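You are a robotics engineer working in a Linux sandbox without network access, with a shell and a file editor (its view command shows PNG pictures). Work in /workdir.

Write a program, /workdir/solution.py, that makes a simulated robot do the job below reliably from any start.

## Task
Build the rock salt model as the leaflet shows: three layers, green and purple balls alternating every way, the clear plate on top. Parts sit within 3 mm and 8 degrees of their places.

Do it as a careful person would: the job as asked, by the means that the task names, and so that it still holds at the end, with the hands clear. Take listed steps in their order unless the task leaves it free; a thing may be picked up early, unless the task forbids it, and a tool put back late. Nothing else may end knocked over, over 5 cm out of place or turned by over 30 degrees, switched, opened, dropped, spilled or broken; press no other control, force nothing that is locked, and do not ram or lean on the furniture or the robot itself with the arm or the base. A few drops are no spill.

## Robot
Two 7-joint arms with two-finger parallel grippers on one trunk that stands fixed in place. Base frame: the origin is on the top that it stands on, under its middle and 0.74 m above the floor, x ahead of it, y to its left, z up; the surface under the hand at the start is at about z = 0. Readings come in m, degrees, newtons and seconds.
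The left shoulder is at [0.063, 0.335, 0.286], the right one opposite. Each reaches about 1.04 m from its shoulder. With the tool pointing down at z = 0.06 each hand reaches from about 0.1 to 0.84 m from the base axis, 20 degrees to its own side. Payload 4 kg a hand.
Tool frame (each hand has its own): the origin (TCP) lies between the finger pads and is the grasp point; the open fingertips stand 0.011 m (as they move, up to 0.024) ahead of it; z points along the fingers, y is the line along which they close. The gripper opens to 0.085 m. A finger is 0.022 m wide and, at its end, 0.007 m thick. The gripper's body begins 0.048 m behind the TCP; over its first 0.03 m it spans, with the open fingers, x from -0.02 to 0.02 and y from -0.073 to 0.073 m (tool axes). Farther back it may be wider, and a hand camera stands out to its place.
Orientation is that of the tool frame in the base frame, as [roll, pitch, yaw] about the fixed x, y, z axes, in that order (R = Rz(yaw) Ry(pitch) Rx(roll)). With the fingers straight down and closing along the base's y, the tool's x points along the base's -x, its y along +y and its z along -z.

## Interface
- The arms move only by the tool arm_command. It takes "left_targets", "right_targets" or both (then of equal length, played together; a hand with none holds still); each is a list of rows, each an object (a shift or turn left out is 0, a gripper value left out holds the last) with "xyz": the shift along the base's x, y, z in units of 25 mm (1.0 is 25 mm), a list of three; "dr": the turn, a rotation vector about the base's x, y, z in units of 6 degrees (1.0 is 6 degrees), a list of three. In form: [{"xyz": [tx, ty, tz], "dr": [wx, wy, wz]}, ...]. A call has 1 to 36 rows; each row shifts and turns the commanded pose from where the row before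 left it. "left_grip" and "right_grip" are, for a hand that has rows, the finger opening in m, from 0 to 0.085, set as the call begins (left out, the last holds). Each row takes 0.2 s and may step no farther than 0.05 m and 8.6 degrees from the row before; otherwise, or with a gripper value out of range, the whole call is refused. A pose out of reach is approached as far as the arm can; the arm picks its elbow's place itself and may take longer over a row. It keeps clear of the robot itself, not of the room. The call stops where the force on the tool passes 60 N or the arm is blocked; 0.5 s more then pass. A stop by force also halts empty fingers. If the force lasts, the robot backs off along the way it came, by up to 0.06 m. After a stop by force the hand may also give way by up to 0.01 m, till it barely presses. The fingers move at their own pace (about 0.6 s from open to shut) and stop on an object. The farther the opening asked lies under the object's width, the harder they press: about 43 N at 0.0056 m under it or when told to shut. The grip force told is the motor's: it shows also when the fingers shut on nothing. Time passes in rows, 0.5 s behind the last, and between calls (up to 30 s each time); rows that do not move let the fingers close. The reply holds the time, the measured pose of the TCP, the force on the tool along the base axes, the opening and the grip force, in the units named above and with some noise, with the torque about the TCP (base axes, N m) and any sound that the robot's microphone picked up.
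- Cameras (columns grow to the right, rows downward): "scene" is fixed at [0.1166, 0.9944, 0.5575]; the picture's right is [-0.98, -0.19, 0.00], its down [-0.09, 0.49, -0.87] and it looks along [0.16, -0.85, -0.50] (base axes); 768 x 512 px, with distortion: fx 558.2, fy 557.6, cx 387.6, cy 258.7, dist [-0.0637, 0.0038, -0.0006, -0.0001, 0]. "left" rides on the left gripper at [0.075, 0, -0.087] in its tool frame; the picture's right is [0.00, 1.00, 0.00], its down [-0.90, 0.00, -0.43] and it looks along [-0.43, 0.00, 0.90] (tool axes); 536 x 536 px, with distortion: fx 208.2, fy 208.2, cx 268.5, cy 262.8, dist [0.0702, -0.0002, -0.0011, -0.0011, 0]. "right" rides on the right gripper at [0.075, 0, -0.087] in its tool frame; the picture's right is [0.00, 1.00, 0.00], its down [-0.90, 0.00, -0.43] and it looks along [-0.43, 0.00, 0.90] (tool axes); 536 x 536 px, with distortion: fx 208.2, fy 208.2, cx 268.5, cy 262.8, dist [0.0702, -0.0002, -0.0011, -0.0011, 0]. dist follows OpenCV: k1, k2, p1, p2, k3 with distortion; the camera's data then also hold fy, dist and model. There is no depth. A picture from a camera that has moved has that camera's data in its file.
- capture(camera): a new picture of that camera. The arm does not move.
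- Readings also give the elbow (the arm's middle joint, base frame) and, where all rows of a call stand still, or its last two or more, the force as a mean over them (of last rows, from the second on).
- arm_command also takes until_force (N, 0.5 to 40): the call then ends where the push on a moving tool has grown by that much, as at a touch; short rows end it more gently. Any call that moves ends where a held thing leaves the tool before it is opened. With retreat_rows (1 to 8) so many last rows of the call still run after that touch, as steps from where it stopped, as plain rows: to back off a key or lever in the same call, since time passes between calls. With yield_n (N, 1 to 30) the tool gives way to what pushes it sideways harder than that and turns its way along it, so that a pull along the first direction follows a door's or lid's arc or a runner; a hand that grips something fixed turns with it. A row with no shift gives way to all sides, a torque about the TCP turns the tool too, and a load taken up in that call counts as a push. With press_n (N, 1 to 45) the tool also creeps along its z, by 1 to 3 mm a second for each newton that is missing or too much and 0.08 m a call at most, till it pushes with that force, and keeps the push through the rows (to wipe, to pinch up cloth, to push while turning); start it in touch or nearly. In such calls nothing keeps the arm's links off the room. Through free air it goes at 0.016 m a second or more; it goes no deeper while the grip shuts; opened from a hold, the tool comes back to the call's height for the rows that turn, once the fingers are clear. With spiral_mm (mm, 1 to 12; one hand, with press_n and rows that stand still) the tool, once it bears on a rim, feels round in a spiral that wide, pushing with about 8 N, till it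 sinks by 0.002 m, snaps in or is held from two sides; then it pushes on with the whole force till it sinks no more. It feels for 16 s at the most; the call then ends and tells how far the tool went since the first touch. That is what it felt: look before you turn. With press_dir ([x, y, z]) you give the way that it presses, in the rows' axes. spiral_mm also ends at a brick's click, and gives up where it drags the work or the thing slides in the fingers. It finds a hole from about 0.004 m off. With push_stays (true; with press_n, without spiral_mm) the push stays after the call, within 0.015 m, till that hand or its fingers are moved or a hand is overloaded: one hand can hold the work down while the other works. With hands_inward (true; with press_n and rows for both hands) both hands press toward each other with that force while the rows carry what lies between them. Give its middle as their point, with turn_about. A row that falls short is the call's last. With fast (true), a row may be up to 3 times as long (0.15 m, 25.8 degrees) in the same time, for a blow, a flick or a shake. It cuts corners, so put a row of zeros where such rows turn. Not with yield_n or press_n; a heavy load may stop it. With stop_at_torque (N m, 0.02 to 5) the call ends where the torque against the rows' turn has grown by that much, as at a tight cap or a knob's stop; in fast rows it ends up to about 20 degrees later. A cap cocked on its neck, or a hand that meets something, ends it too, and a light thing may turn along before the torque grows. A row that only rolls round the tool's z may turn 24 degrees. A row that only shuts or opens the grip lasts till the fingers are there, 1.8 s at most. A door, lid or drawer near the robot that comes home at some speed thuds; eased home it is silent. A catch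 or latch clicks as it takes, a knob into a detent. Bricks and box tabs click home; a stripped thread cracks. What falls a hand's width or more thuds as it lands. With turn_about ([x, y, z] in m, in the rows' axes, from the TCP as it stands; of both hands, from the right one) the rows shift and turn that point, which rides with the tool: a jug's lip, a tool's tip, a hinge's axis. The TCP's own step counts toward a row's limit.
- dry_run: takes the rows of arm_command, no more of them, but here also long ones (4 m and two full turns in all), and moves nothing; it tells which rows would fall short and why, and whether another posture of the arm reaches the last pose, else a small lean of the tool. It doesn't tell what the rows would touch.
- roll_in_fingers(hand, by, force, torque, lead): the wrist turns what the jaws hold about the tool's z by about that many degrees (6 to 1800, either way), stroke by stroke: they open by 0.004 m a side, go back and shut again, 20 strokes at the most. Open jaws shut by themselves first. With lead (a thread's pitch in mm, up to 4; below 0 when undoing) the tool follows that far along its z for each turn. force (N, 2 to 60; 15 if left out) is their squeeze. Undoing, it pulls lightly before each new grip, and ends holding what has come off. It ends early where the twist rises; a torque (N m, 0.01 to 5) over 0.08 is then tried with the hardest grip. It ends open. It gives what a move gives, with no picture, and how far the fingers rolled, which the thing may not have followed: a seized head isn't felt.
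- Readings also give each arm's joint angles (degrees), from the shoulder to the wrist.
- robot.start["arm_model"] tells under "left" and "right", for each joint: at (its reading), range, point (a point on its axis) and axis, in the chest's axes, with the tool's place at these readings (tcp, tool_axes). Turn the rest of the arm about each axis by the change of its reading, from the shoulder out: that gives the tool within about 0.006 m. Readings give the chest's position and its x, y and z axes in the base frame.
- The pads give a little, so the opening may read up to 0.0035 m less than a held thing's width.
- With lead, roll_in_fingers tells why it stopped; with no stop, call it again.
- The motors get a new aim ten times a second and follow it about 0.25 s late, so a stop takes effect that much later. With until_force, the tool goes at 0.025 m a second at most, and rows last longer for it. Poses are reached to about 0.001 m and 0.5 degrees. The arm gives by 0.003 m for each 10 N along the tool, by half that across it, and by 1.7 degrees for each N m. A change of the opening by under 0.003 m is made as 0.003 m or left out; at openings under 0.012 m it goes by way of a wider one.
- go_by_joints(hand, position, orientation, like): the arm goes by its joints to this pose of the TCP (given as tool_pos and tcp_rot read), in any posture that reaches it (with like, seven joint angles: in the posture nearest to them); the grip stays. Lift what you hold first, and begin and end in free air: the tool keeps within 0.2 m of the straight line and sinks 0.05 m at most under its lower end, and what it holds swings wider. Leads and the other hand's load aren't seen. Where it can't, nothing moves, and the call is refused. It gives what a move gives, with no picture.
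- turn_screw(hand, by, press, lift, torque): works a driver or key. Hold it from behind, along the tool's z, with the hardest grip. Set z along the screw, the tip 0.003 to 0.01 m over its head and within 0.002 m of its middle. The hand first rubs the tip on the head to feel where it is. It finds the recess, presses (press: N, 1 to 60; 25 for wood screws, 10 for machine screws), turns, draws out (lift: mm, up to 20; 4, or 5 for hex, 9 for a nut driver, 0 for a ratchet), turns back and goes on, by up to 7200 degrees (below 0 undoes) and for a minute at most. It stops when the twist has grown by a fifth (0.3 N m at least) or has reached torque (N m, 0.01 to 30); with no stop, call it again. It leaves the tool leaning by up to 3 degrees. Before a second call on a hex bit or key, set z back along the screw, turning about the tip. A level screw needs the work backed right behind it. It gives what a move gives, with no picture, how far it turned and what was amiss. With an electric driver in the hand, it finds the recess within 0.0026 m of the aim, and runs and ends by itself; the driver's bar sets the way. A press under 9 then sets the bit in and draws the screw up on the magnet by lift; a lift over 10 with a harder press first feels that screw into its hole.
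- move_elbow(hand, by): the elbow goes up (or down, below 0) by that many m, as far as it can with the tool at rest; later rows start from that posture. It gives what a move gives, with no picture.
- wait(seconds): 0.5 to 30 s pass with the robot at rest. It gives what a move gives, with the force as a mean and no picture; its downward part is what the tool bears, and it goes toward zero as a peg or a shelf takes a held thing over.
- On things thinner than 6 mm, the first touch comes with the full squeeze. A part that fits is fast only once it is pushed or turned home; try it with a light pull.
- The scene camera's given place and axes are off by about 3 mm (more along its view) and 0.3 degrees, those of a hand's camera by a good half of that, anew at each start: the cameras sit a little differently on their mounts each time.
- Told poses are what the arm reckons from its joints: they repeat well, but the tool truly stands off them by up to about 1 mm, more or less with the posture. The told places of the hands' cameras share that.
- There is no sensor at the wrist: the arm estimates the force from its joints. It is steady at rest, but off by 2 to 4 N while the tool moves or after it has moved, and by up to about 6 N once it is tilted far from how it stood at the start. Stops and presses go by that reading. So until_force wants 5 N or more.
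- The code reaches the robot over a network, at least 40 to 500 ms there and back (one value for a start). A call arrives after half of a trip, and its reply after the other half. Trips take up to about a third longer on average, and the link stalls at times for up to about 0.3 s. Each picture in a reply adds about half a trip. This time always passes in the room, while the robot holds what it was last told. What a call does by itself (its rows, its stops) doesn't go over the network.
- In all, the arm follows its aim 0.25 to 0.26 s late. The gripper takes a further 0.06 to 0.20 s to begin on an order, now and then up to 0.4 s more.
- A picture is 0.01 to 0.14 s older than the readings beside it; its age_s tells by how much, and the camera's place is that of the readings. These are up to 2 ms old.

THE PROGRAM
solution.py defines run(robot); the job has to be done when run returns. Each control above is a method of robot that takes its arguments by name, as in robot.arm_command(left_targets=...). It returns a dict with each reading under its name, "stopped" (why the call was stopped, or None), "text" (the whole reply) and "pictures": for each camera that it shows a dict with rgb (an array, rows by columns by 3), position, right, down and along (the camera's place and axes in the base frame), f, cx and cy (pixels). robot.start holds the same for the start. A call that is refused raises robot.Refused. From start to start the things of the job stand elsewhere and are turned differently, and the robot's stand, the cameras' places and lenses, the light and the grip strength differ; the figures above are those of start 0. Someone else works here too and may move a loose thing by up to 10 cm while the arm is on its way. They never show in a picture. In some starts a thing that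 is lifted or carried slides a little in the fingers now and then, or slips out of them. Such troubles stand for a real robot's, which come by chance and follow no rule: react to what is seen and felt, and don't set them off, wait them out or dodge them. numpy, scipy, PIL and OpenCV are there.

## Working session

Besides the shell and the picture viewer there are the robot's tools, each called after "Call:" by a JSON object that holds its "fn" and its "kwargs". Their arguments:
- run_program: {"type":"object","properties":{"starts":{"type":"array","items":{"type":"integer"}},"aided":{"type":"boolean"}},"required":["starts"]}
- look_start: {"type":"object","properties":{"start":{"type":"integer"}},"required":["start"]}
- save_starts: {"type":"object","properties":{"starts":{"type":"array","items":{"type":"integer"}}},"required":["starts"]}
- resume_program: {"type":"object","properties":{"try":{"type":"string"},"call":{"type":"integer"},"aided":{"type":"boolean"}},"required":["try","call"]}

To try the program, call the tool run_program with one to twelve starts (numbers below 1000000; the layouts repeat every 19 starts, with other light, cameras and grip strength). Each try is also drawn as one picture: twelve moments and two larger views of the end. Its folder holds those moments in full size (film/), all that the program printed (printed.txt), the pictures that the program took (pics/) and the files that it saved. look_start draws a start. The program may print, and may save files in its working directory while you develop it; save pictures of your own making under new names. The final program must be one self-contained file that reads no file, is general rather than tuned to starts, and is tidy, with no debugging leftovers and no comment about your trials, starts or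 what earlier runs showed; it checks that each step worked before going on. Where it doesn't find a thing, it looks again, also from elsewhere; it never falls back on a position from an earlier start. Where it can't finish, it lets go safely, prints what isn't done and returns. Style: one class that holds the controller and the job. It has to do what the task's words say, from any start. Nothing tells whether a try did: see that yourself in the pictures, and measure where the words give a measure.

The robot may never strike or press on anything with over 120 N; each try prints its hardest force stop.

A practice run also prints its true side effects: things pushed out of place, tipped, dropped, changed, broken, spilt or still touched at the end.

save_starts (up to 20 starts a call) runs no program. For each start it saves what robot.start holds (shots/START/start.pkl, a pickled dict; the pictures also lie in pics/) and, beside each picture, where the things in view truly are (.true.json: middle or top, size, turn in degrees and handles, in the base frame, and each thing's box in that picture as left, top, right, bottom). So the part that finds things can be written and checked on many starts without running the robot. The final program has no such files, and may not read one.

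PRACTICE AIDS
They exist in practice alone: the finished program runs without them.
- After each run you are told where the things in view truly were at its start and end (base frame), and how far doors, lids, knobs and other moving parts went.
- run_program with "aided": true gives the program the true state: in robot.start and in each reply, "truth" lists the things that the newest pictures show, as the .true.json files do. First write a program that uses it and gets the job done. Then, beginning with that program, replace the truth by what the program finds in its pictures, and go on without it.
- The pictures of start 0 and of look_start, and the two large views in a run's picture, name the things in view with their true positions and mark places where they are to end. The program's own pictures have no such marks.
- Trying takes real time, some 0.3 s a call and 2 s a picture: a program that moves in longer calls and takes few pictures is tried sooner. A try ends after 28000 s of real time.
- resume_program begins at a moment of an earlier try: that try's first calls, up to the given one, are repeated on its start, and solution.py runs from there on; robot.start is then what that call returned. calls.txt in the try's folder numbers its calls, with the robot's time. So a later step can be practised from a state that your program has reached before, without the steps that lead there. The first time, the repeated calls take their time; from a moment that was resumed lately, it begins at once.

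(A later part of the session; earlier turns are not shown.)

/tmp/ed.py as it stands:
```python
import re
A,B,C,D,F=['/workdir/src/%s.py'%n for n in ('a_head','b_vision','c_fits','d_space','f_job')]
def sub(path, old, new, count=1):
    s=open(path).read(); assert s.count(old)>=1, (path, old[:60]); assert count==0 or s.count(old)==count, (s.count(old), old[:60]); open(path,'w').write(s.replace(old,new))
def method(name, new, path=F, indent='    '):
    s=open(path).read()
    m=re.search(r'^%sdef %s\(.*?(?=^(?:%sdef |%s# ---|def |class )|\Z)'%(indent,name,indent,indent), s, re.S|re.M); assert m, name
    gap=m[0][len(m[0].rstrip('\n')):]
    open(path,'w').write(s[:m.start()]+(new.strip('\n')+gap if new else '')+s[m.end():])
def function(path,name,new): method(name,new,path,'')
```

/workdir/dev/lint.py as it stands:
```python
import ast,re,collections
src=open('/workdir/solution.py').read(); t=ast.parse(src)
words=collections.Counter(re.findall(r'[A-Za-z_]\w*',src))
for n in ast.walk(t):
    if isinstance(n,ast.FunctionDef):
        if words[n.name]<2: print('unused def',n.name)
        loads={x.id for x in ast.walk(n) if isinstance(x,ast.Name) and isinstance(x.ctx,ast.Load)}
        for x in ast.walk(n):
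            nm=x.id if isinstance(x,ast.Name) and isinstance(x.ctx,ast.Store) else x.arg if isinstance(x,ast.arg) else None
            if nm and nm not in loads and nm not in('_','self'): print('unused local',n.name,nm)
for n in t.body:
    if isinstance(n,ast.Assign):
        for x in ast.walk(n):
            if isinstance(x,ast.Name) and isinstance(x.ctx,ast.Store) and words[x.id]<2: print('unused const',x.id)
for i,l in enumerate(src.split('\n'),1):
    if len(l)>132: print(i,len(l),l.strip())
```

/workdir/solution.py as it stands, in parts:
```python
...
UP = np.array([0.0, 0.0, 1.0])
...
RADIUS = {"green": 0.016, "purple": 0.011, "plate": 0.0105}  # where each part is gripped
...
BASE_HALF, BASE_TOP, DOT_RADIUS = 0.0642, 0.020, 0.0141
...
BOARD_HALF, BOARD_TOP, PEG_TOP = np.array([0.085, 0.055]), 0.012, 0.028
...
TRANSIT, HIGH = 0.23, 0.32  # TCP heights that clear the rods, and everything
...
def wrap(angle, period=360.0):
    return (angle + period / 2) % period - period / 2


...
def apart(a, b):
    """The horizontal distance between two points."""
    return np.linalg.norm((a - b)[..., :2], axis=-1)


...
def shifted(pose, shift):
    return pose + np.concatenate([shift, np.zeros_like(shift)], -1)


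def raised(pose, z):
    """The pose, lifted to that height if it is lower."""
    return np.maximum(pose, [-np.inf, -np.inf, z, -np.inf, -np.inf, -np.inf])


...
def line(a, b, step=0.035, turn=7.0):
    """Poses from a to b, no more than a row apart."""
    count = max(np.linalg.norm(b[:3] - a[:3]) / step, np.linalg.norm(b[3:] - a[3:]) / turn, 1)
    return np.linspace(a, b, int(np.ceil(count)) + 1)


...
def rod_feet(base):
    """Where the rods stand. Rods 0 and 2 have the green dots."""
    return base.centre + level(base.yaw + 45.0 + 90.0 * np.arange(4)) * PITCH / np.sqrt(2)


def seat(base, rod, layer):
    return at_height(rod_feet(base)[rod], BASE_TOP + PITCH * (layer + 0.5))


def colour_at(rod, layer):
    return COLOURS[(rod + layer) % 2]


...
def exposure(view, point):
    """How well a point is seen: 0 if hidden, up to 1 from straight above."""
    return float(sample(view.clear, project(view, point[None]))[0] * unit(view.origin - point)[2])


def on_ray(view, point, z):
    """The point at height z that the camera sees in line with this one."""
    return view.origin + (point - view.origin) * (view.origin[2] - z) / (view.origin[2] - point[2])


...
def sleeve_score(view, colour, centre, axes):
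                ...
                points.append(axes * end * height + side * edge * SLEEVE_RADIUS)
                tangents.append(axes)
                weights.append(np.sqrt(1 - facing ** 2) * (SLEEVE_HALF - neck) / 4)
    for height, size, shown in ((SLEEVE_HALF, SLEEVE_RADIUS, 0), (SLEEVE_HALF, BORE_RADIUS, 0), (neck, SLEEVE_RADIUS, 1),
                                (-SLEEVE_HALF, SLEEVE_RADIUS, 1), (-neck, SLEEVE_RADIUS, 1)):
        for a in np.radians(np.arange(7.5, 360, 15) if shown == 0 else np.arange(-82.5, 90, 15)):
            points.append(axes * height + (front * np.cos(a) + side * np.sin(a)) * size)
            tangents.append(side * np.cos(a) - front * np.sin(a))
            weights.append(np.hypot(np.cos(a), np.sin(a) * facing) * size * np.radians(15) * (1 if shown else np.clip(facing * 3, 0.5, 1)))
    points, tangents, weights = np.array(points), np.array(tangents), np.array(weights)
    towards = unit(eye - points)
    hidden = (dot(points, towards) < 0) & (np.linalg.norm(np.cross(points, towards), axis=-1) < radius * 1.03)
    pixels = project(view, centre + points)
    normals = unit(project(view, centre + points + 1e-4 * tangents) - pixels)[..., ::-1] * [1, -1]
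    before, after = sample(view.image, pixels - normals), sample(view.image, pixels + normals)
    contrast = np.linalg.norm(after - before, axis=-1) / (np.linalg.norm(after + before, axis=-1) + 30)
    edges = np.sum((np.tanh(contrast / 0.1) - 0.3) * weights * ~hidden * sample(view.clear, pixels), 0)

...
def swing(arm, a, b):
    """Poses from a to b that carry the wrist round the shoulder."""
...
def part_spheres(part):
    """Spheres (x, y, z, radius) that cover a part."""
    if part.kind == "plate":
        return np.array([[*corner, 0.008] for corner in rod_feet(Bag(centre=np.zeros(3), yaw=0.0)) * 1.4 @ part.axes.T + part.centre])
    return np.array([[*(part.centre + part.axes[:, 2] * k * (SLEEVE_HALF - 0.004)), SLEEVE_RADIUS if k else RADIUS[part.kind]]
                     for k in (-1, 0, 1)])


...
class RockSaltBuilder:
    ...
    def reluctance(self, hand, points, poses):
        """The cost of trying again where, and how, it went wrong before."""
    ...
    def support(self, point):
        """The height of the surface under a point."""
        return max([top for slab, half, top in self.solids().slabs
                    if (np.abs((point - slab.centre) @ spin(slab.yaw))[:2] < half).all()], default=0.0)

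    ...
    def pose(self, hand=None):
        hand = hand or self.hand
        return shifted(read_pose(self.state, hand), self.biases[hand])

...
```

```bash
cd /workdir && sed -n 1,340p src/f_job.py
```

```text
# ---------------------------------------------------------------- the controller and the job

class RockSaltBuilder:
    """Works with one hand at a time, and keeps a model of the table that each picture brings up to date."""

    def __init__(self, robot):
        self.robot, self.state = robot, robot.start
        self.arms = {hand: arm_geometry(robot.start, hand) for hand in HANDS}
        self.biases = {hand: reading_bias(robot.start, hand) for hand in HANDS}
        self.mounts = {}
        self.hand = None
        self.held = None  # the part in the hand, in the tool frame
        self.leaflet = self.base = None
        self.boards, self.loose, self.setbacks = [], [], []
        self.stacks, self.capped = np.zeros(4, int), False
        self.unsure = True  # whether the whole table wants looking over

    # ------------------------------------------------------------ the job

    def run(self):
        try:
            for hand in sorted(HANDS, key=lambda hand: -abs(self.pose(hand)[1])):
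                self.take_over(hand)
            self.build()
            self.park()
        except self.robot.Refused as refusal:
            print("The robot refused a move:", refusal)
        if self.capped:
            print("The model is built.")
        else:
            print(f"Not done: {self.stacks.sum()} of the {4 * LAYERS} balls are on the rods, and the top plate is not.")

    def build(self):
        idle = 0  # rounds since a part last went on the rods
        while not self.capped and idle < PATIENCE:
            placed = self.stacks.sum()
            if self.unsure:
                self.survey(TOURS[idle % len(TOURS)])
            plan = best_plan(self.plan_grasp(part) for part in self.loose if part.kind in self.wanted())
            if not plan:
                self.unsure, idle = True, idle + 2
            elif self.pick(plan):
                self.install()
                self.put_down()
            idle = 0 if self.stacks.sum() > placed else idle + 1

    def open_rods(self, kind):
        """The rods on which the layer being built still lacks a ball of that colour."""
        layer = self.stacks.min()
        return [rod for rod in range(4) if self.stacks[rod] == layer < LAYERS and colour_at(rod, layer) == kind]

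    def wanted(self):
        return [] if self.capped else [colour for colour in COLOURS if self.open_rods(colour)] or ["plate"]

    def pick(self, plan):
        """Takes a part up, measuring it anew from above, from close by and from between the fingers."""
        part = plan.part
        self.take_over(plan.hand)
        if not self.travel(raised(drawn_back(plan.pose, HOVER), TRANSIT), grip=plan.span + GAP):
            return self.give_way(plan)
        view = self.look()
        self.take_stock([view], around(part.centre, 0.2))
        views = [view.whole]
        if not any(other is part for other in self.loose) or not self.measure(part, views):
            self.forget(part)
            return False
        fresh = self.plan_grasp(part, like=plan)
        first_sight, part.checked = not part.checked, True
        if first_sight and (not fresh or fresh.cost > plan.cost + 0.5):
            return False
        if not (fresh and self.go(drawn_back(fresh.pose, HOVER), still=2)):
            return self.give_way(plan)
        plan = fresh
        views.append(self.look().whole)
        fresh = self.measure(part, views) and self.plan_grasp(part, like=plan)
        if not (fresh and self.go(drawn_back(fresh.pose, HOVER)) and self.ease_to(fresh.pose)):
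            return self.give_way(plan)
        aim = grip_point(part)
        views.append(self.look().whole)
        if not self.measure(part, views) or np.linalg.norm(grip_point(part) - aim) > 0.006:
            return self.give_way(plan)
        self.align(shifted(fresh.pose, grip_point(part) - aim))
        self.grasp(part, plan.span)
        if self.holding() and self.go(shifted(self.pose(), 0.02 * UP), step=0.01):
            self.go(raised(self.pose(), TRANSIT))
        return self.holding() or self.give_way(plan)

    def install(self):
        """Lowers the part in the hand over its rod or rods, lets it go, and sees that it sits."""
        plan, misses = None, 0
        for _ in range(2 * len(NUDGES)):
            plan = self.held and (plan and self.plan_install(like=plan) or self.plan_install())
            if not plan or misses == len(NUDGES) or not self.travel(plan.over):
                return
            view = self.look()
            self.measure_held(view)
            if not (self.locate_base([view], around(self.base.centre, 0.2)) or self.search_base()):
                self.unsure = True
                return
            plan = self.holding() and self.plan_install(like=plan)
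            if not plan or not near(plan.over, self.pose(), 0.004, 4.0):
                continue
            nudge = spin(plan.over[3]) @ [*NUDGES[misses], 0.0]
            self.align(shifted(plan.over, nudge))
            if self.thread(plan, nudge):
                self.release()
                return self.confirm(plan)
            misses += 1
            self.unsure = self.unsure or misses == len(NUDGES)

    def thread(self, plan, nudge):
        """Lowers the part gently; if it does not go over the rod, takes it back up."""
        start = self.pose()
        down = self.go(shifted(plan.pose, nudge), step=0.004, careful=True)
        for _ in range(2):
            if not down and self.holding() and self.pose()[2] < plan.over[2] - 0.026:
                down = self.go(make_pose(at_height(self.pose(), plan.pose[2]), *plan.pose[3:]), step=0.003, careful=True)
        if not self.held or not self.holding():
            return True
        if down or self.pose()[2] < plan.pose[2] + (0.002 if plan.rod is None else 0.02):
            base = fit_base(self.look(), self.base, self.stacks)
            if base and apart(base.centre, self.base.centre) < 0.006:
                self.base = base
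                return True
        self.go(raised(self.pose(), start[2]), step=0.01)
        return False

    def confirm(self, plan):
        """Looks at the model from a little aside to see whether the part just released is on it."""
        above = raised(self.pose(), TRANSIT)
        self.go(shifted(self.pose(), 0.03 * UP), step=0.01)
        asides = np.array([[shifted(above, level(above[3]) * step)] for step in (0.08, 0.05, 0.0)])
        best, _ = cheapest(self.arms[self.hand], asides, np.array([0.0, 0.3, 0.9]), gripper_spheres(WIDE), self.solids())
        self.go(above)
        self.go(above if best is None else asides[best, 0], grip=WIDE, still=2)
        view = self.look()
        if plan.rod is None:
            seated = self.capped = self.shows_plate(view)
        else:
            more = self.stacks + (np.arange(4) == plan.rod)
            base = fit_base(view, self.base, more) or self.base
            evidence = shows_more(view, base, self.stacks, plan.rod)
            seated, self.stacks = evidence > EVIDENT, more if evidence > 0 else self.stacks
        self.unsure = self.unsure or not seated
        print(f"{plan.kind}: {'in place' if seated else 'not seen in place'}")

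    def put_down(self):
        """Stands what is still in the hand on a free spot, from where it can be taken from straight above."""
        for _ in range(6):
            plan = self.held and self.plan_put_down()
            if not plan:
                break
            if self.travel(raised(plan.pose, TRANSIT)):
                view = self.look()
                self.measure_held(view)
                self.take_stock([view], around(plan.spot, 0.2))
                fresh = self.plan_put_down(like=plan)
                if fresh and self.lower(fresh.pose):
                    self.loose.append(self.carried())
                    self.release()
                    return self.withdraw()
            self.setbacks.append(Bag(point=plan.spot, within=0.08, pose=plan.pose, hand=self.hand))
            self.go(raised(self.pose(), TRANSIT))
        if self.holding():
            self.let_go()

    def let_go(self):
        """Lowers the part in the hand till it touches something, and leaves it there."""
        self.travel(self.station(*TOURS[0][0]))
        self.lower(make_pose(at_height(self.pose(), 0.03), self.pose()[3]))
        self.release()
        self.withdraw()
        self.unsure = True

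    def lower(self, pose):
        """Brings the part straight down to that pose; tells whether nothing was in its way."""
        if (self.go(raised(pose, TRANSIT)) and self.go(shifted(pose, 0.07 * UP), still=1)
                and self.ease_to(shifted(pose, 0.008 * UP))):
            self.go(pose, step=0.002, careful=True)
        return self.holding() and near(self.pose(), pose, 0.005, 3.0)

    def give_way(self, plan):
        """Backs off from a grasp that went wrong, and makes the same grasp less attractive."""
        self.setbacks.append(Bag(point=plan.part.centre, within=0.02, pose=plan.pose, hand=plan.hand))
        self.withdraw()
        return False

    def forget(self, part):
        self.loose = [other for other in self.loose if other is not part]

    # ------------------------------------------------------------ plans

    def solids(self, hand=None, without=None):
        """What that hand has to keep clear of."""
        hand = hand or self.hand
        far_shoulder = self.arms[OTHER[hand]].shoulder
        capsules = self.robot_capsules(hand) + [(far_shoulder, far_shoulder, 0.11)]
        slabs = [(board, BOARD_HALF, BOARD_TOP) for board in self.boards]
        for board in self.boards:
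            capsules += [(peg, peg + PEG_TOP * UP, 0.003) for peg in board.centre + PEGS @ spin(board.yaw).T]
        if self.base:
            slabs.append((self.base, BASE_HALF + 0.001, BASE_TOP))
            for rod, foot in enumerate(rod_feet(self.base)):
                capsules.append((foot, foot + (ROD_TOP - ROD_RADIUS) * UP, ROD_RADIUS))
                capsules += [(seat(self.base, rod, layer),) * 2 + (RADIUS[colour_at(rod, layer)],) for layer in range(self.stacks[rod])]
        for part in self.loose:
            if part is not without:
                capsules += part_capsules(part)
            elif part.kind == "plate":
                slabs.append((Bag(centre=part.centre, yaw=bearing(part.axes[:, 0])), PLATE_HALF, PLATE_THICK - 0.002))
        return Bag(capsules=capsules, slabs=slabs, leaflet=self.leaflet)

    def robot_capsules(self, hand):
        """The stand, the shoulders, and the other arm as it is parked while that hand works."""
        capsules = [(np.array(start), np.array(end), radius) for start, end, radius in STAND]
        for arm in self.arms.values():
            capsules += [(at_height(arm.shoulder, 0.0), arm.shoulder, 0.055), (arm.shoulder, arm.shoulder, 0.072)]
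        idle = OTHER[hand]
        parked = self.station(*PARK, idle)
        limb = posture(self.arms[idle], parked)
        elbow = np.array(self.state[idle + "_elbow"]) if near(self.pose(idle), parked, 0.02, 10.0) else limb.elbow
        joints = [self.arms[idle].shoulder, elbow, limb.wrist, parked[:3]]
        return capsules + [(a, b, 0.07) for a, b in zip(joints, joints[1:])]

    def reluctance(self, hand, points, poses):
        """The cost of trying again where, and how, it went wrong before."""
        cost = 0.0
        for setback in self.setbacks:
            same_heading = np.abs(wrap(poses[:, 3] - setback.pose[3])) < 25
            same_lean = np.abs(poses[:, 4] - setback.pose[4]) < 5
            weight = 0.1 + (hand == setback.hand) * (0.15 + same_heading * (0.3 + 0.3 * same_lean))
            cost = cost + weight * (apart(points, setback.point) < setback.within)
        return cost

    def plan_grasp(self, part, like=None):
        """The best hand and pose to grip a part with; given an earlier plan, the best that resembles it."""
        if like:
            return self.plan_grip(part, like.hand, like.rough, like.pose)
        plan = best_plan(self.plan_grip(part, hand, False) for hand in HANDS)
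        if part.kind == "plate" or plan and plan.cost < ROUGH_COST:
            return plan
        return best_plan([plan, *(self.plan_grip(part, hand, True) for hand in HANDS)])

    def plan_grip(self, part, hand, rough, like=None):
        poses, costs = grasps(part, rough, like)
        if not len(poses):
            return None
        hovers = drawn_back(poses, HOVER)
        routes = np.stack([poses, drawn_back(poses, HOVER / 3), hovers, raised(hovers, 0.16), raised(hovers, TRANSIT),
                           shifted(poses, 0.02 * UP), shifted(poses, 0.07 * UP), raised(poses, TRANSIT)], 1)
        point, here, arm = grip_point(part), self.pose(hand), self.arms[hand]
        costs += self.reluctance(hand, point, poses) + np.abs(wrap(poses[:, 3] - here[3])) / 900
        costs += 0.3 * apart(point, here[:3]) + 0.3 * (hand != self.hand) + (apart(self.base.centre, arm.shoulder) > 0.68)
        span = ROUGH_SPAN if rough else 2 * RADIUS[part.kind]
        best, cost = cheapest(arm, routes, costs, gripper_spheres(span + GAP), self.solids(hand, without=part))
        return None if best is None else Bag(part=part, hand=hand, rough=rough, span=span, pose=poses[best], cost=cost)

    def placing(self, points, axes):
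        """Tool poses that bring the part in the hand to those points with those axes."""
        turns = axes @ self.held.axes.T
        return pose_of(points - turns @ self.held.centre, turns)

    def plan_install(self, like=None):
        kind, base = self.held.kind, self.base
        if angle_between(self.held.axes[:, 2], -UP) > 15:
            return None
        if kind == "plate":
            options = [(None, turn, at_height(base.centre, PLATE_SEAT + 0.0003), 0.0) for turn in range(0, 360, 90)]
        else:
            low = LOWEST - self.held.centre[2]
            options = [(rod, turn, np.maximum(seat(base, rod, self.stacks[rod]) + 0.001 * UP, [-1, -1, low]),
                        0.5 * abs(wrap(turn - 45 - 90 * rod)) / 180) for rod in self.open_rods(kind) for turn in range(0, 360, 15)]
        options = [option for option in options if not like or option[:2] == (like.rod, like.turn)]
        if not options:
            return None
        rods, turns, points, costs = zip(*options)
        poses = self.placing(np.array(points), spin(base.yaw + np.array(turns)))
        rise = ROD_TOP + 0.015 + (0.0 if kind == "plate" else SLEEVE_HALF) - np.array(points)[:, 2:]
        routes = np.stack([shifted(poses, k * rise * UP) for k in (0, 0.3, 0.6, 1)], 1)
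        best, _ = cheapest(self.arms[self.hand], routes, np.array(costs), self.open_hand(), self.solids())
        return None if best is None else Bag(kind=kind, rod=rods[best], turn=turns[best], pose=poses[best], over=routes[best, -1])

    def plan_put_down(self, like=None):
        kind, solids = self.held.kind, self.solids()
        spots = np.array([like.spot] if like else list(product(*(np.arange(*ends, 0.03) for ends in INLAND.T), [0.0])))
        room = distances(spots + 0.012 * UP, solids) - (0.06 if kind == "plate" else 0.035)
        reach = np.array([apart(spots, arm.shoulder) for arm in self.arms.values()])
        usable = (room > 0) & (reach.min(0) > 0.18) & (np.abs(reach - 0.45) < 0.18).any(0)
        if kind == "plate":
            rests = [(np.eye(3), 0.0, 0.0)]
        else:
            as_taken = self.held.taken @ self.held.axes
            rests = [(np.eye(3), SLEEVE_HALF, 0.0), (as_taken, resting_height(kind, as_taken[:, 2]), 3.0)]
        options = [(spot, yaw, k, cost + 12 * max(0.035 - free, 0)) for spot, free in zip(spots[usable], room[usable])
                   for yaw in ([like.yaw] if like else np.arange(0.0, 360.0, 20.0))
                   for k, (_, _, cost) in enumerate(rests) if not like or k == like.rest]
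        if not options:
            return None
        spots, yaws, ways, costs = map(np.array, zip(*options))
        axes, heights = (np.array([rest[k] for rest in rests])[ways] for k in (0, 1))
        poses = self.placing(spots + (heights[:, None] - 0.0005) * UP, spin(yaws) @ axes)
        away = drawn_back(poses, 0.04)
        routes = np.stack([poses, shifted(poses, 0.03 * UP), shifted(poses, 0.09 * UP), raised(poses, TRANSIT), away, raised(away, TRANSIT)], 1)
        costs = costs + self.reluctance(self.hand, spots, poses) + 0.5 * apart(spots, self.pose()[:3]) + 0.2 * np.abs(wrap(poses[:, 3] - self.pose()[3])) / 180
        best, _ = cheapest(self.arms[self.hand], routes, costs, self.open_hand(), solids)
        return None if best is None else Bag(spot=spots[best], yaw=yaws[best], rest=ways[best], pose=poses[best])

    def plan_travel(self, goal, heights=(HIGH,)):
        """The shortest way to a pose high over the table that the arm can follow without touching anything."""
        arm, here, solids = self.arms[self.hand], self.pose(), self.solids()
        twist = self.joints()[6] * arm.twist_sign
        carried = np.vstack([gripper_spheres(self.width()), *([part_spheres(self.held)] if self.held else [])])
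        best = None, np.inf
        for z in heights:
            for turns in (-360, 0, 360):
                end = make_pose(goal[:3], here[3] + wrap(goal[3] - here[3]) + turns, *goal[4:])
                a, b = raised(here, z), raised(end, z)
                for middle in (line(a, b), swing(arm, a, b)):
                    path = np.vstack([line(here, a)[:-1] if a[2] > here[2] else middle[:0], middle, line(b, end)[1:] if b[2] > end[2] else middle[:0]])
                    limb = posture(arm, path)
                    if abs(np.unwrap(limb.twist[::-1], period=360)[-1] - twist) > 180:
                        continue
                    centres, radii = limb_spheres(arm, path, carried)
                    gaps, slack = (distances(centres, solids) - radii).min(1), ease(limb)
                    cost = (len(path) + 2e4 * max(min(0.012, gaps[0], gaps[-1]) - gaps.min(), 0)
                            + 5 * max(min(0, slack[0], slack[-1]) - slack.min(), 0))
                    if cost < best[1]:
                        best = path, cost
        return best[0]

    # ------------------------------------------------------------ seeing

    def look(self):
        """A picture from the hand at work, in which the robot, the leaflet and the held part count as unseen."""
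        picture = self.robot.capture(camera=self.hand)["pictures"][self.hand]
        whole = mounted(make_view(picture, self.pose(), self.width()), self.mounts.get(self.hand, np.zeros(6)))
        held = [(a, b, radius + 0.003) for a, b, radius in part_capsules(self.carried())] if self.held else []
        view = hiding(whole, self.robot_capsules(self.hand) + held)
```

```bash
cd /workdir && sed -n 341,666p src/f_job.py
```

```text
        view.hand, view.whole = self.hand, whole
        if self.leaflet:
            paint(view, view.clear, leaflet_face(self.leaflet), 0)
        return view

    def survey(self, tour):
        """Looks the whole table over with both hands, and builds the model of it anew."""
        views = []
        for hand in self.hands():
            self.take_over(hand)
            for station in tour:
                self.travel(self.station(*station), grip=WIDE)
                views.append(self.look())
        leaflet = spot_leaflet([hiding(view.whole, self.robot_capsules(view.hand)) for view in views])
        self.leaflet = max(filter(None, [leaflet, self.leaflet]), key=lambda found: found.score, default=None)
        for view in views if self.leaflet else ():
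            paint(view, view.clear, leaflet_face(self.leaflet), 0)
        self.loose = []
        if not (self.take_stock(views, AREA) and self.leaflet):
            self.loose = []
            return
        nearest = min(HANDS, key=lambda hand: apart(self.base.centre, self.arms[hand].shoulder))
        for hand in self.hands():
            if hand not in self.mounts:
                self.take_over(hand)
                self.calibrate([view for view in views if view.hand == hand])
            elif hand == nearest:
                self.take_over(hand)
                self.inspect()
        self.unsure = False

    def circle(self, aside=0.0):
        """Pictures of the base from three sides, with the hand that far out from over its middle."""
        shoulder, views = self.arms[self.hand].shoulder, []
        azimuth, reach = bearing(self.base.centre - shoulder), apart(self.base.centre, shoulder)
        above = at_height(shoulder + level(azimuth) * np.clip(reach, 0.25, 0.62 - aside), TRANSIT)
        for heading in azimuth + SIDE[self.hand] * np.array([-120.0, 0.0, 120.0]):
            self.travel(make_pose(above + aside * level(heading), heading))
            views.append(self.look())
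        return views

    def calibrate(self, views):
        """Finds how the camera sits on the hand, from pictures of the base taken from several sides."""
        for _ in range(2):
            views += self.circle()
            self.locate_base(views[-1:], around(self.base.centre, 0.2))
            bases = [fit_base(view, self.base, self.stacks) for view in views]
            agreeing = [view for view, base in zip(views, bases) if base and apart(base.centre, self.base.centre) < 0.012]
            if len(agreeing) >= 4:
                self.mounts[self.hand] = fit_mount(agreeing, self.base, self.stacks).x[3:]
                return

    def inspect(self):
        """Sees what is on the rods: a part that slipped from the fingers may have fallen into place."""
        views = self.circle(0.08)
        if self.locate_base(views, around(self.base.centre, 0.2)):
            self.capped = self.stacks.min() == LAYERS and sum(map(self.shows_plate, views)) >= 2
            if not self.capped:
                self.recount(views)

    def recount(self, views):
        """Counts one ball more or fewer on any rod, where the pictures clearly ask for it."""
        for rod, change in product(range(4), (1, -1)):
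            other = self.stacks + change * (np.arange(4) == rod)
            if 0 <= other[rod] <= LAYERS:
                fewer = np.minimum(self.stacks, other)
                if change * np.mean([shows_more(view, self.base, fewer, rod) for view in views]) > EVIDENT:
                    self.stacks = other

    def locate_base(self, views, area):
        """Measures the base where it was, or else seeks it in that area; tells whether it was seen."""
        def guesses():
            yield from [self.base] if self.base else []
            for place in spot_bases(views, area):
                yaw = self.base.yaw if self.base else place.yaw
                for turn in sorted(wrap(place.yaw - yaw + 90.0 * np.arange(4)), key=abs)[:2]:
                    yield Bag(centre=place.centre, yaw=yaw + turn)

        for guess in guesses():
            for view in sorted(views, key=lambda view: -np.mean([exposure(view, foot) for foot in rod_feet(guess)]))[:2]:
                base = fit_base(view, guess, self.stacks)
                if base:
                    self.base = base
                    self.loose = [part for part in self.loose if apart(rod_feet(base), part.centre).min() > 0.015]
                    return True
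        return False

    def search_base(self):
        """Looks for the base from higher up, towards several sides."""
        here = self.pose()
        azimuth = bearing(here[:3] - self.arms[self.hand].shoulder)
        for turn in (0.0, 120.0, -120.0):
            self.travel(make_pose(at_height(here, HIGH), azimuth + turn))
            if self.locate_base([self.look()], AREA):
                return True
        return False

    def take_stock(self, views, area):
        """Brings the model up to date inside that area; tells whether the base was seen."""
        def best_view(point):
            return max(views, key=lambda view: exposure(view, point))

        base_seen = self.locate_base(views, area)
        for place in spot_boards(views, area):
            others = [board for board in self.boards if apart(board.centre, place.centre) > 0.105]
            board = fit_board(best_view(place.centre), place)
            if board or len(others) == len(self.boards):
                self.boards = others + [board or place]
        if self.base:
            rods = [(foot + BASE_TOP * UP, foot + top * UP, radius) for foot in rod_feet(self.base)
                    for top, radius in ((BASE_TOP, DOT_RADIUS + 0.004), (ROD_TOP, 0.005))]
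            views = [hiding(view, rods + stack_capsules(self.base, self.stacks)) for view in views]
        for kind in RADIUS:
            places = spot_plates(views, area) if kind == "plate" else spot_balls(views, kind, area)
            for part in [part for part in self.loose if part.kind == kind]:
                view = best_view(part.centre)
                seen_at = on_ray(view, part.centre, PLATE_THICK if kind == "plate" else SLEEVE_HALF)
                others = [place for place in places if apart(place.centre, seen_at) > 0.01]
                in_sight = exposure(view, part.centre) > 0.7 and (np.abs(part.centre[:2] - area.mean(0)) < np.ptp(area, axis=0) / 2 - 0.04).all()
                if len(others) == len(places) and in_sight and not self.measure(part, [view]):
                    self.forget(part)
                places = others
            for place in places:
                z = self.support(place.centre) if kind == "plate" else SLEEVE_HALF
                part = Bag(kind=kind, centre=at_height(place.centre, z), axes=spin(place.yaw), checked=False)
                if self.measure(part, [best_view(part.centre)]):
                    self.note(part)
        return base_seen

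    def note(self, part):
        """Adds a loose part to the model, or brings it up to date if it is known already."""
        for known in self.loose:
            if known.kind == part.kind and apart(known.centre, part.centre) < 0.018:
                known.centre, known.axes = part.centre, part.axes
                return
        self.loose.append(part)

    def support(self, point):
        """The height of the surface under a point."""
        return max([top for slab, half, top in self.solids().slabs
                    if (np.abs((point - slab.centre) @ spin(slab.yaw))[:2] < half).all()], default=0.0)

    def measure(self, part, views):
        """Places a loose part by pictures, of which the last is the closest; tells whether it is there."""
        view = views[-1]
        if part.kind == "plate":
            fit = fit_plate([view], part.centre, part.axes, [0.005, 0.005, 1e-5, 0.01, 0.01, 8], (7, 4, 2))
            if fit.share < 0.5 or fit.count < 30 or not shows_knob(view, fit.centre, fit.axes):
                return False
            part.centre, part.axes = fit.centre, fit.axes
            return True
        fit = fit_sphere([view], part.kind, part.centre, [0.008] * 3, (7, 3))
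        if fit.share < 0.5 or fit.count < 10:
            return False
        axis = fit_axis(view, part.kind, fit.centre, UP)
        if axis[2] > 0.8:
            axis = UP
        height = resting_height(part.kind, axis)
        z = fit_sphere(views, part.kind, fit.centre, [0.008] * 3, (4, 2), axis).centre[2]
        centre = min((on_ray(view, fit.centre, floor + height) for floor in (0.0, BOARD_TOP, BASE_TOP)),
                     key=lambda centre: ((centre[2] - z) / 0.006) ** 2 + 4 * (abs(self.support(centre) + height - centre[2]) > 0.001))
        part.centre = fit_sphere(views[-2:], part.kind, centre, [0.003, 0.003, 1e-5], (2,), axis).centre
        part.axes = part_axes(axis, level(bearing(axis) + 90.0))
        return True

    def measure_held(self, view):
        """Sees whether the part has slid or turned between the fingers."""
        part, pose = self.held, self.pose()
        axes = tool_axes(pose).T
        view = Bag(**{**vars(view.whole), "origin": axes @ (view.origin - pose[:3]), "axes": axes @ view.axes})
        fit = fit_held(Bag(**vars(view)), part)
        if fit and part.kind == "plate":
            part.centre, part.axes = fit.centre, fit.axes
        elif fit:
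            part.centre = fit.centre
            part.axes = held_axes(fit_axis(view, part.kind, fit.centre, part.axes[:, 2]))

    def shows_plate(self, view):
        seat_centre = at_height(self.base.centre, PLATE_SEAT)
        fit = fit_plate([view], seat_centre, spin(self.base.yaw), [0.002, 0.002, 0.002, 2, 2, 2], (6, 3, 2))
        return bool(fit.share > 0.35 and np.linalg.norm(fit.centre - seat_centre) < 0.006)

    # ------------------------------------------------------------ moving

    def pose(self, hand=None):
        hand = hand or self.hand
        return shifted(read_pose(self.state, hand), self.biases[hand])

    def width(self):
        return self.state[self.hand + "_width"]

    def joints(self):
        return self.state[self.hand + "_joint angles"]

    def hands(self):
        """Both hands, the one at work first."""
        return self.hand, OTHER[self.hand]

    def station(self, x, y, z, heading, hand=None):
        side = SIDE[hand or self.hand]
        return make_pose([x, y * side, z], heading * side)

    def follow(self, path, grip=None, still=0, careful=False):
        """Plays a path, then that many rows at rest; tells whether the hand got to its end."""
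        turns = Rotation.from_matrix(tool_axes(path))
        shifts, spins = np.diff(path[:, :3], axis=0) / 0.025, (turns[1:] * turns[:-1].inv()).as_rotvec(degrees=True) / 6
        rows = [{"xyz": shift.tolist(), "dr": turn.tolist()} for shift, turn in zip(shifts, spins)]
        rows += [{"xyz": [0.0, 0.0, 0.0]}] * still
        options = {"until_force": TOUCH} if careful else {}
        if grip is not None:
            options[self.hand + "_grip"] = float(grip)
        for first in range(0, len(rows), 36):
            self.state = self.robot.arm_command(**{self.hand + "_targets": rows[first:first + 36]}, **options)
            if self.state["stopped"] or not near(self.pose(), path[min(first + 36, len(path) - 1)], 0.01, 5.0):
                return False
        return True

    def go(self, goal, step=0.035, **options):
        here = self.pose()
        return self.follow(line(here, make_pose(goal[:3], here[3] + wrap(goal[3] - here[3]), *goal[4:]), step), **options)

    def align(self, goal):
        """Takes out what is left between the measured pose and the goal."""
        for tolerance in (0.0006, 0.001):
            if not near(self.pose(), goal, tolerance, 0.7):
                self.go(goal, still=1)

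    def ease_to(self, goal):
        """Moves slowly, stopping at a touch. The force reading is noisy, so a first such stop is tried once more."""
        for _ in range(2):
            if self.go(goal, step=0.005, still=1, careful=True) or near(self.pose(), goal, 0.002, 2.0):
                return True
            if "blocked" in (self.state["stopped"] or ""):
                break
        return False

    def travel(self, goal, grip=None):
        """Takes the hand over the table to a pose; tells whether it got there, with room left in its joints."""
        loaded = bool(self.held)
        for heights in (0.0, 0.27, HIGH), (0.27, HIGH), (HIGH,):
            self.unwind()
            arrived = self.follow(self.plan_travel(goal, heights if self.leaflet and self.base else (HIGH,)), grip=grip, still=2)
            if loaded and not self.holding():
                return False
            if arrived and abs(self.joints()[0]) < 135:
                if abs(goal[4]) > 15:
                    self.lift_elbow()
                return True
            if not arrived and self.pose()[2] > ROD_TOP + 0.02:
                homeward = level(bearing(self.station(*PARK) - self.pose()))
                self.go(shifted(self.pose(), 0.04 * homeward))
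        return False

    def lift_elbow(self):
        """The elbow drifts to the side as the arm moves, where with a leaning tool it would hang low over the table."""
        self.state = self.robot.move_elbow(hand=self.hand, by=0.3)

    def unwind(self):
        """Turns a wound-up shoulder back, at the reach where its first and third joints lie in line."""
        if abs(self.joints()[0]) < 125 and abs(self.joints()[2]) < 80:
            return
        arm = self.arms[self.hand]
        upper, fore, tool = arm.links
        reach = np.sqrt(fore ** 2 - (arm.shoulder[2] + upper - HIGH - tool) ** 2)
        self.follow(self.plan_travel(make_pose(at_height(arm.shoulder + reach * level(0.0), HIGH), self.pose()[3])))
        self.lift_elbow()
        with suppress(self.robot.Refused):
            self.state = self.robot.go_by_joints(hand=self.hand, position=self.state[self.hand + "_tool_pos"],
                                                 orientation=self.state[self.hand + "_tcp_rot"], like=[0, 0, 0, *self.joints()[3:]])

    def withdraw(self):
        """Takes the open hand back the way it came, and up."""
        if self.pose()[2] < TRANSIT - 0.03:
            self.go(drawn_back(self.pose(), 0.04), step=0.012)
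        self.go(raised(self.pose(), TRANSIT))

    def park(self):
        self.travel(self.station(*PARK), grip=None if self.held else WIDE)

    def take_over(self, hand):
        """Makes that hand the one at work, with the other out of its way."""
        if self.hand not in (None, hand):
            self.park()
        self.hand = hand

        self.follow(np.array([self.pose()] * 2), grip=opening, still=3)

    def release(self):
        if self.held:
            self.set_grip(self.held.span + GAP)
        self.held = None

    def grasp(self, part, span):
        """Shuts the fingers on a part, which is at most that wide between them and then rides with the tool."""
        self.set_grip(2 * RADIUS[part.kind] - SQUEEZE)
        self.forget(part)
        pose = self.pose()
        axes = tool_axes(pose)
        self.held = Bag(kind=part.kind, span=span, taken=axes, centre=(part.centre - pose[:3]) @ axes * [1, 0, 1],
                        axes=axes.T @ part.axes if part.kind == "plate" else held_axes(part.axes[:, 2] @ axes))

    def open_hand(self):
        """The hand's spheres as it lets the held part go."""
        return gripper_spheres(self.held.span + GAP)

    def carried(self):
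        """The part in the hand, in the base frame."""
        pose = self.pose()
        axes = tool_axes(pose)
        return Bag(kind=self.held.kind, centre=pose[:3] + axes @ self.held.centre, axes=axes @ self.held.axes, checked=False)

    def holding(self):
        """Whether the part is still between the fingers; if it is gone, the table wants looking over."""
        if not self.held:
            return False
        fits = 2 * RADIUS[self.held.kind] - 0.005 < self.width() < self.held.span + 0.003
        if not fits or "left the" in (self.state["stopped"] or ""):
            print(f"{self.held.kind}: not held")
            self.release()
            self.unsure = True
        return bool(self.held)


def run(robot):
    RockSaltBuilder(robot).run()
```

```bash
cd /workdir && cp -r src /tmp/src_024 && cat > /tmp/e1.py <<'EOF'
exec(open('/tmp/ed.py').read())
sub(C,"""            weights.append(np.hypot(np.cos(a), np.sin(a) * facing) * size * np.radians(15) * (1 if shown else np.clip(facing * 3, 0.5, 1)))
""","""            arc = np.hypot(np.cos(a), np.sin(a) * facing) * size * np.radians(15)
            weights.append(arc * (1 if shown else np.clip(facing * 3, 0.5, 1)))
""")
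sub(D,"""        return np.array([[*corner, 0.008] for corner in rod_feet(Bag(centre=np.zeros(3), yaw=0.0)) * 1.4 @ part.axes.T + part.centre])
""","""        corners = rod_feet(Bag(centre=np.zeros(3), yaw=0.0)) * 1.4 @ part.axes.T + part.centre
        return np.c_[corners, np.full(4, 0.008)]
""")
sub(F,"""                capsules += [(seat(self.base, rod, layer),) * 2 + (RADIUS[colour_at(rod, layer)],) for layer in range(self.stacks[rod])]
""","""                for layer in range(self.stacks[rod]):
                    centre = seat(self.base, rod, layer)
                    capsules.append((centre, centre, RADIUS[colour_at(rod, layer)]))
""")
sub(F,"""        routes = np.stack([poses, shifted(poses, 0.03 * UP), shifted(poses, 0.09 * UP), raised(poses, TRANSIT), away, raised(away, TRANSIT)], 1)
        costs = costs + self.reluctance(self.hand, spots, poses) + 0.5 * apart(spots, self.pose()[:3]) + 0.2 * np.abs(wrap(poses[:, 3] - self.pose()[3])) / 180
""","""        routes = np.stack([poses, shifted(poses, 0.03 * UP), shifted(poses, 0.09 * UP), raised(poses, TRANSIT),
                           away, raised(away, TRANSIT)], 1)
        here = self.pose()
        costs = costs + self.reluctance(self.hand, spots, poses)
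        costs += 0.5 * apart(spots, here[:3]) + np.abs(wrap(poses[:, 3] - here[3])) / 900
""")
sub(F,"""                for middle in (line(a, b), swing(arm, a, b)):
                    path = np.vstack([line(here, a)[:-1] if a[2] > here[2] else middle[:0], middle, line(b, end)[1:] if b[2] > end[2] else middle[:0]])
""","""                ascent = [line(here, a)[:-1]] if a[2] > here[2] else []
                descent = [line(b, end)[1:]] if b[2] > end[2] else []
                for middle in (line(a, b), swing(arm, a, b)):
                    path = np.vstack([*ascent, middle, *descent])
""")
sub(F,"""                in_sight = exposure(view, part.centre) > 0.7 and (np.abs(part.centre[:2] - area.mean(0)) < np.ptp(area, axis=0) / 2 - 0.04).all()
""","""                inside = (np.abs(part.centre[:2] - area.mean(0)) < np.ptp(area, axis=0) / 2 - 0.04).all()
                in_sight = inside and exposure(view, part.centre) > 0.7
""")
sub(F,"""        centre = min((on_ray(view, fit.centre, floor + height) for floor in (0.0, BOARD_TOP, BASE_TOP)),
                     key=lambda centre: ((centre[2] - z) / 0.006) ** 2 + 4 * (abs(self.support(centre) + height - centre[2]) > 0.001))
""","""
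        def doubt(centre):
            return ((centre[2] - z) / 0.006) ** 2 + 4 * (abs(self.support(centre) + height - centre[2]) > 0.001)

        centre = min((on_ray(view, fit.centre, floor + height) for floor in (0.0, BOARD_TOP, BASE_TOP)), key=doubt)
""")
EOF
python /tmp/e1.py && ./build.sh && python dev/lint.py; cat build.sh; wc -l solution.py; python -c "import solution"
```

```text
1575 solution.py
unused def __init__
#!/bin/sh
cd /workdir; cat src/[a-z]_*.py > solution.py; [ "$1" = d ] && cat dev/debug.py >> solution.py; python -m pyflakes solution.py 2>/dev/null; python -c "import ast;ast.parse(open('solution.py').read())"; wc -l solution.py
1575 solution.py
```

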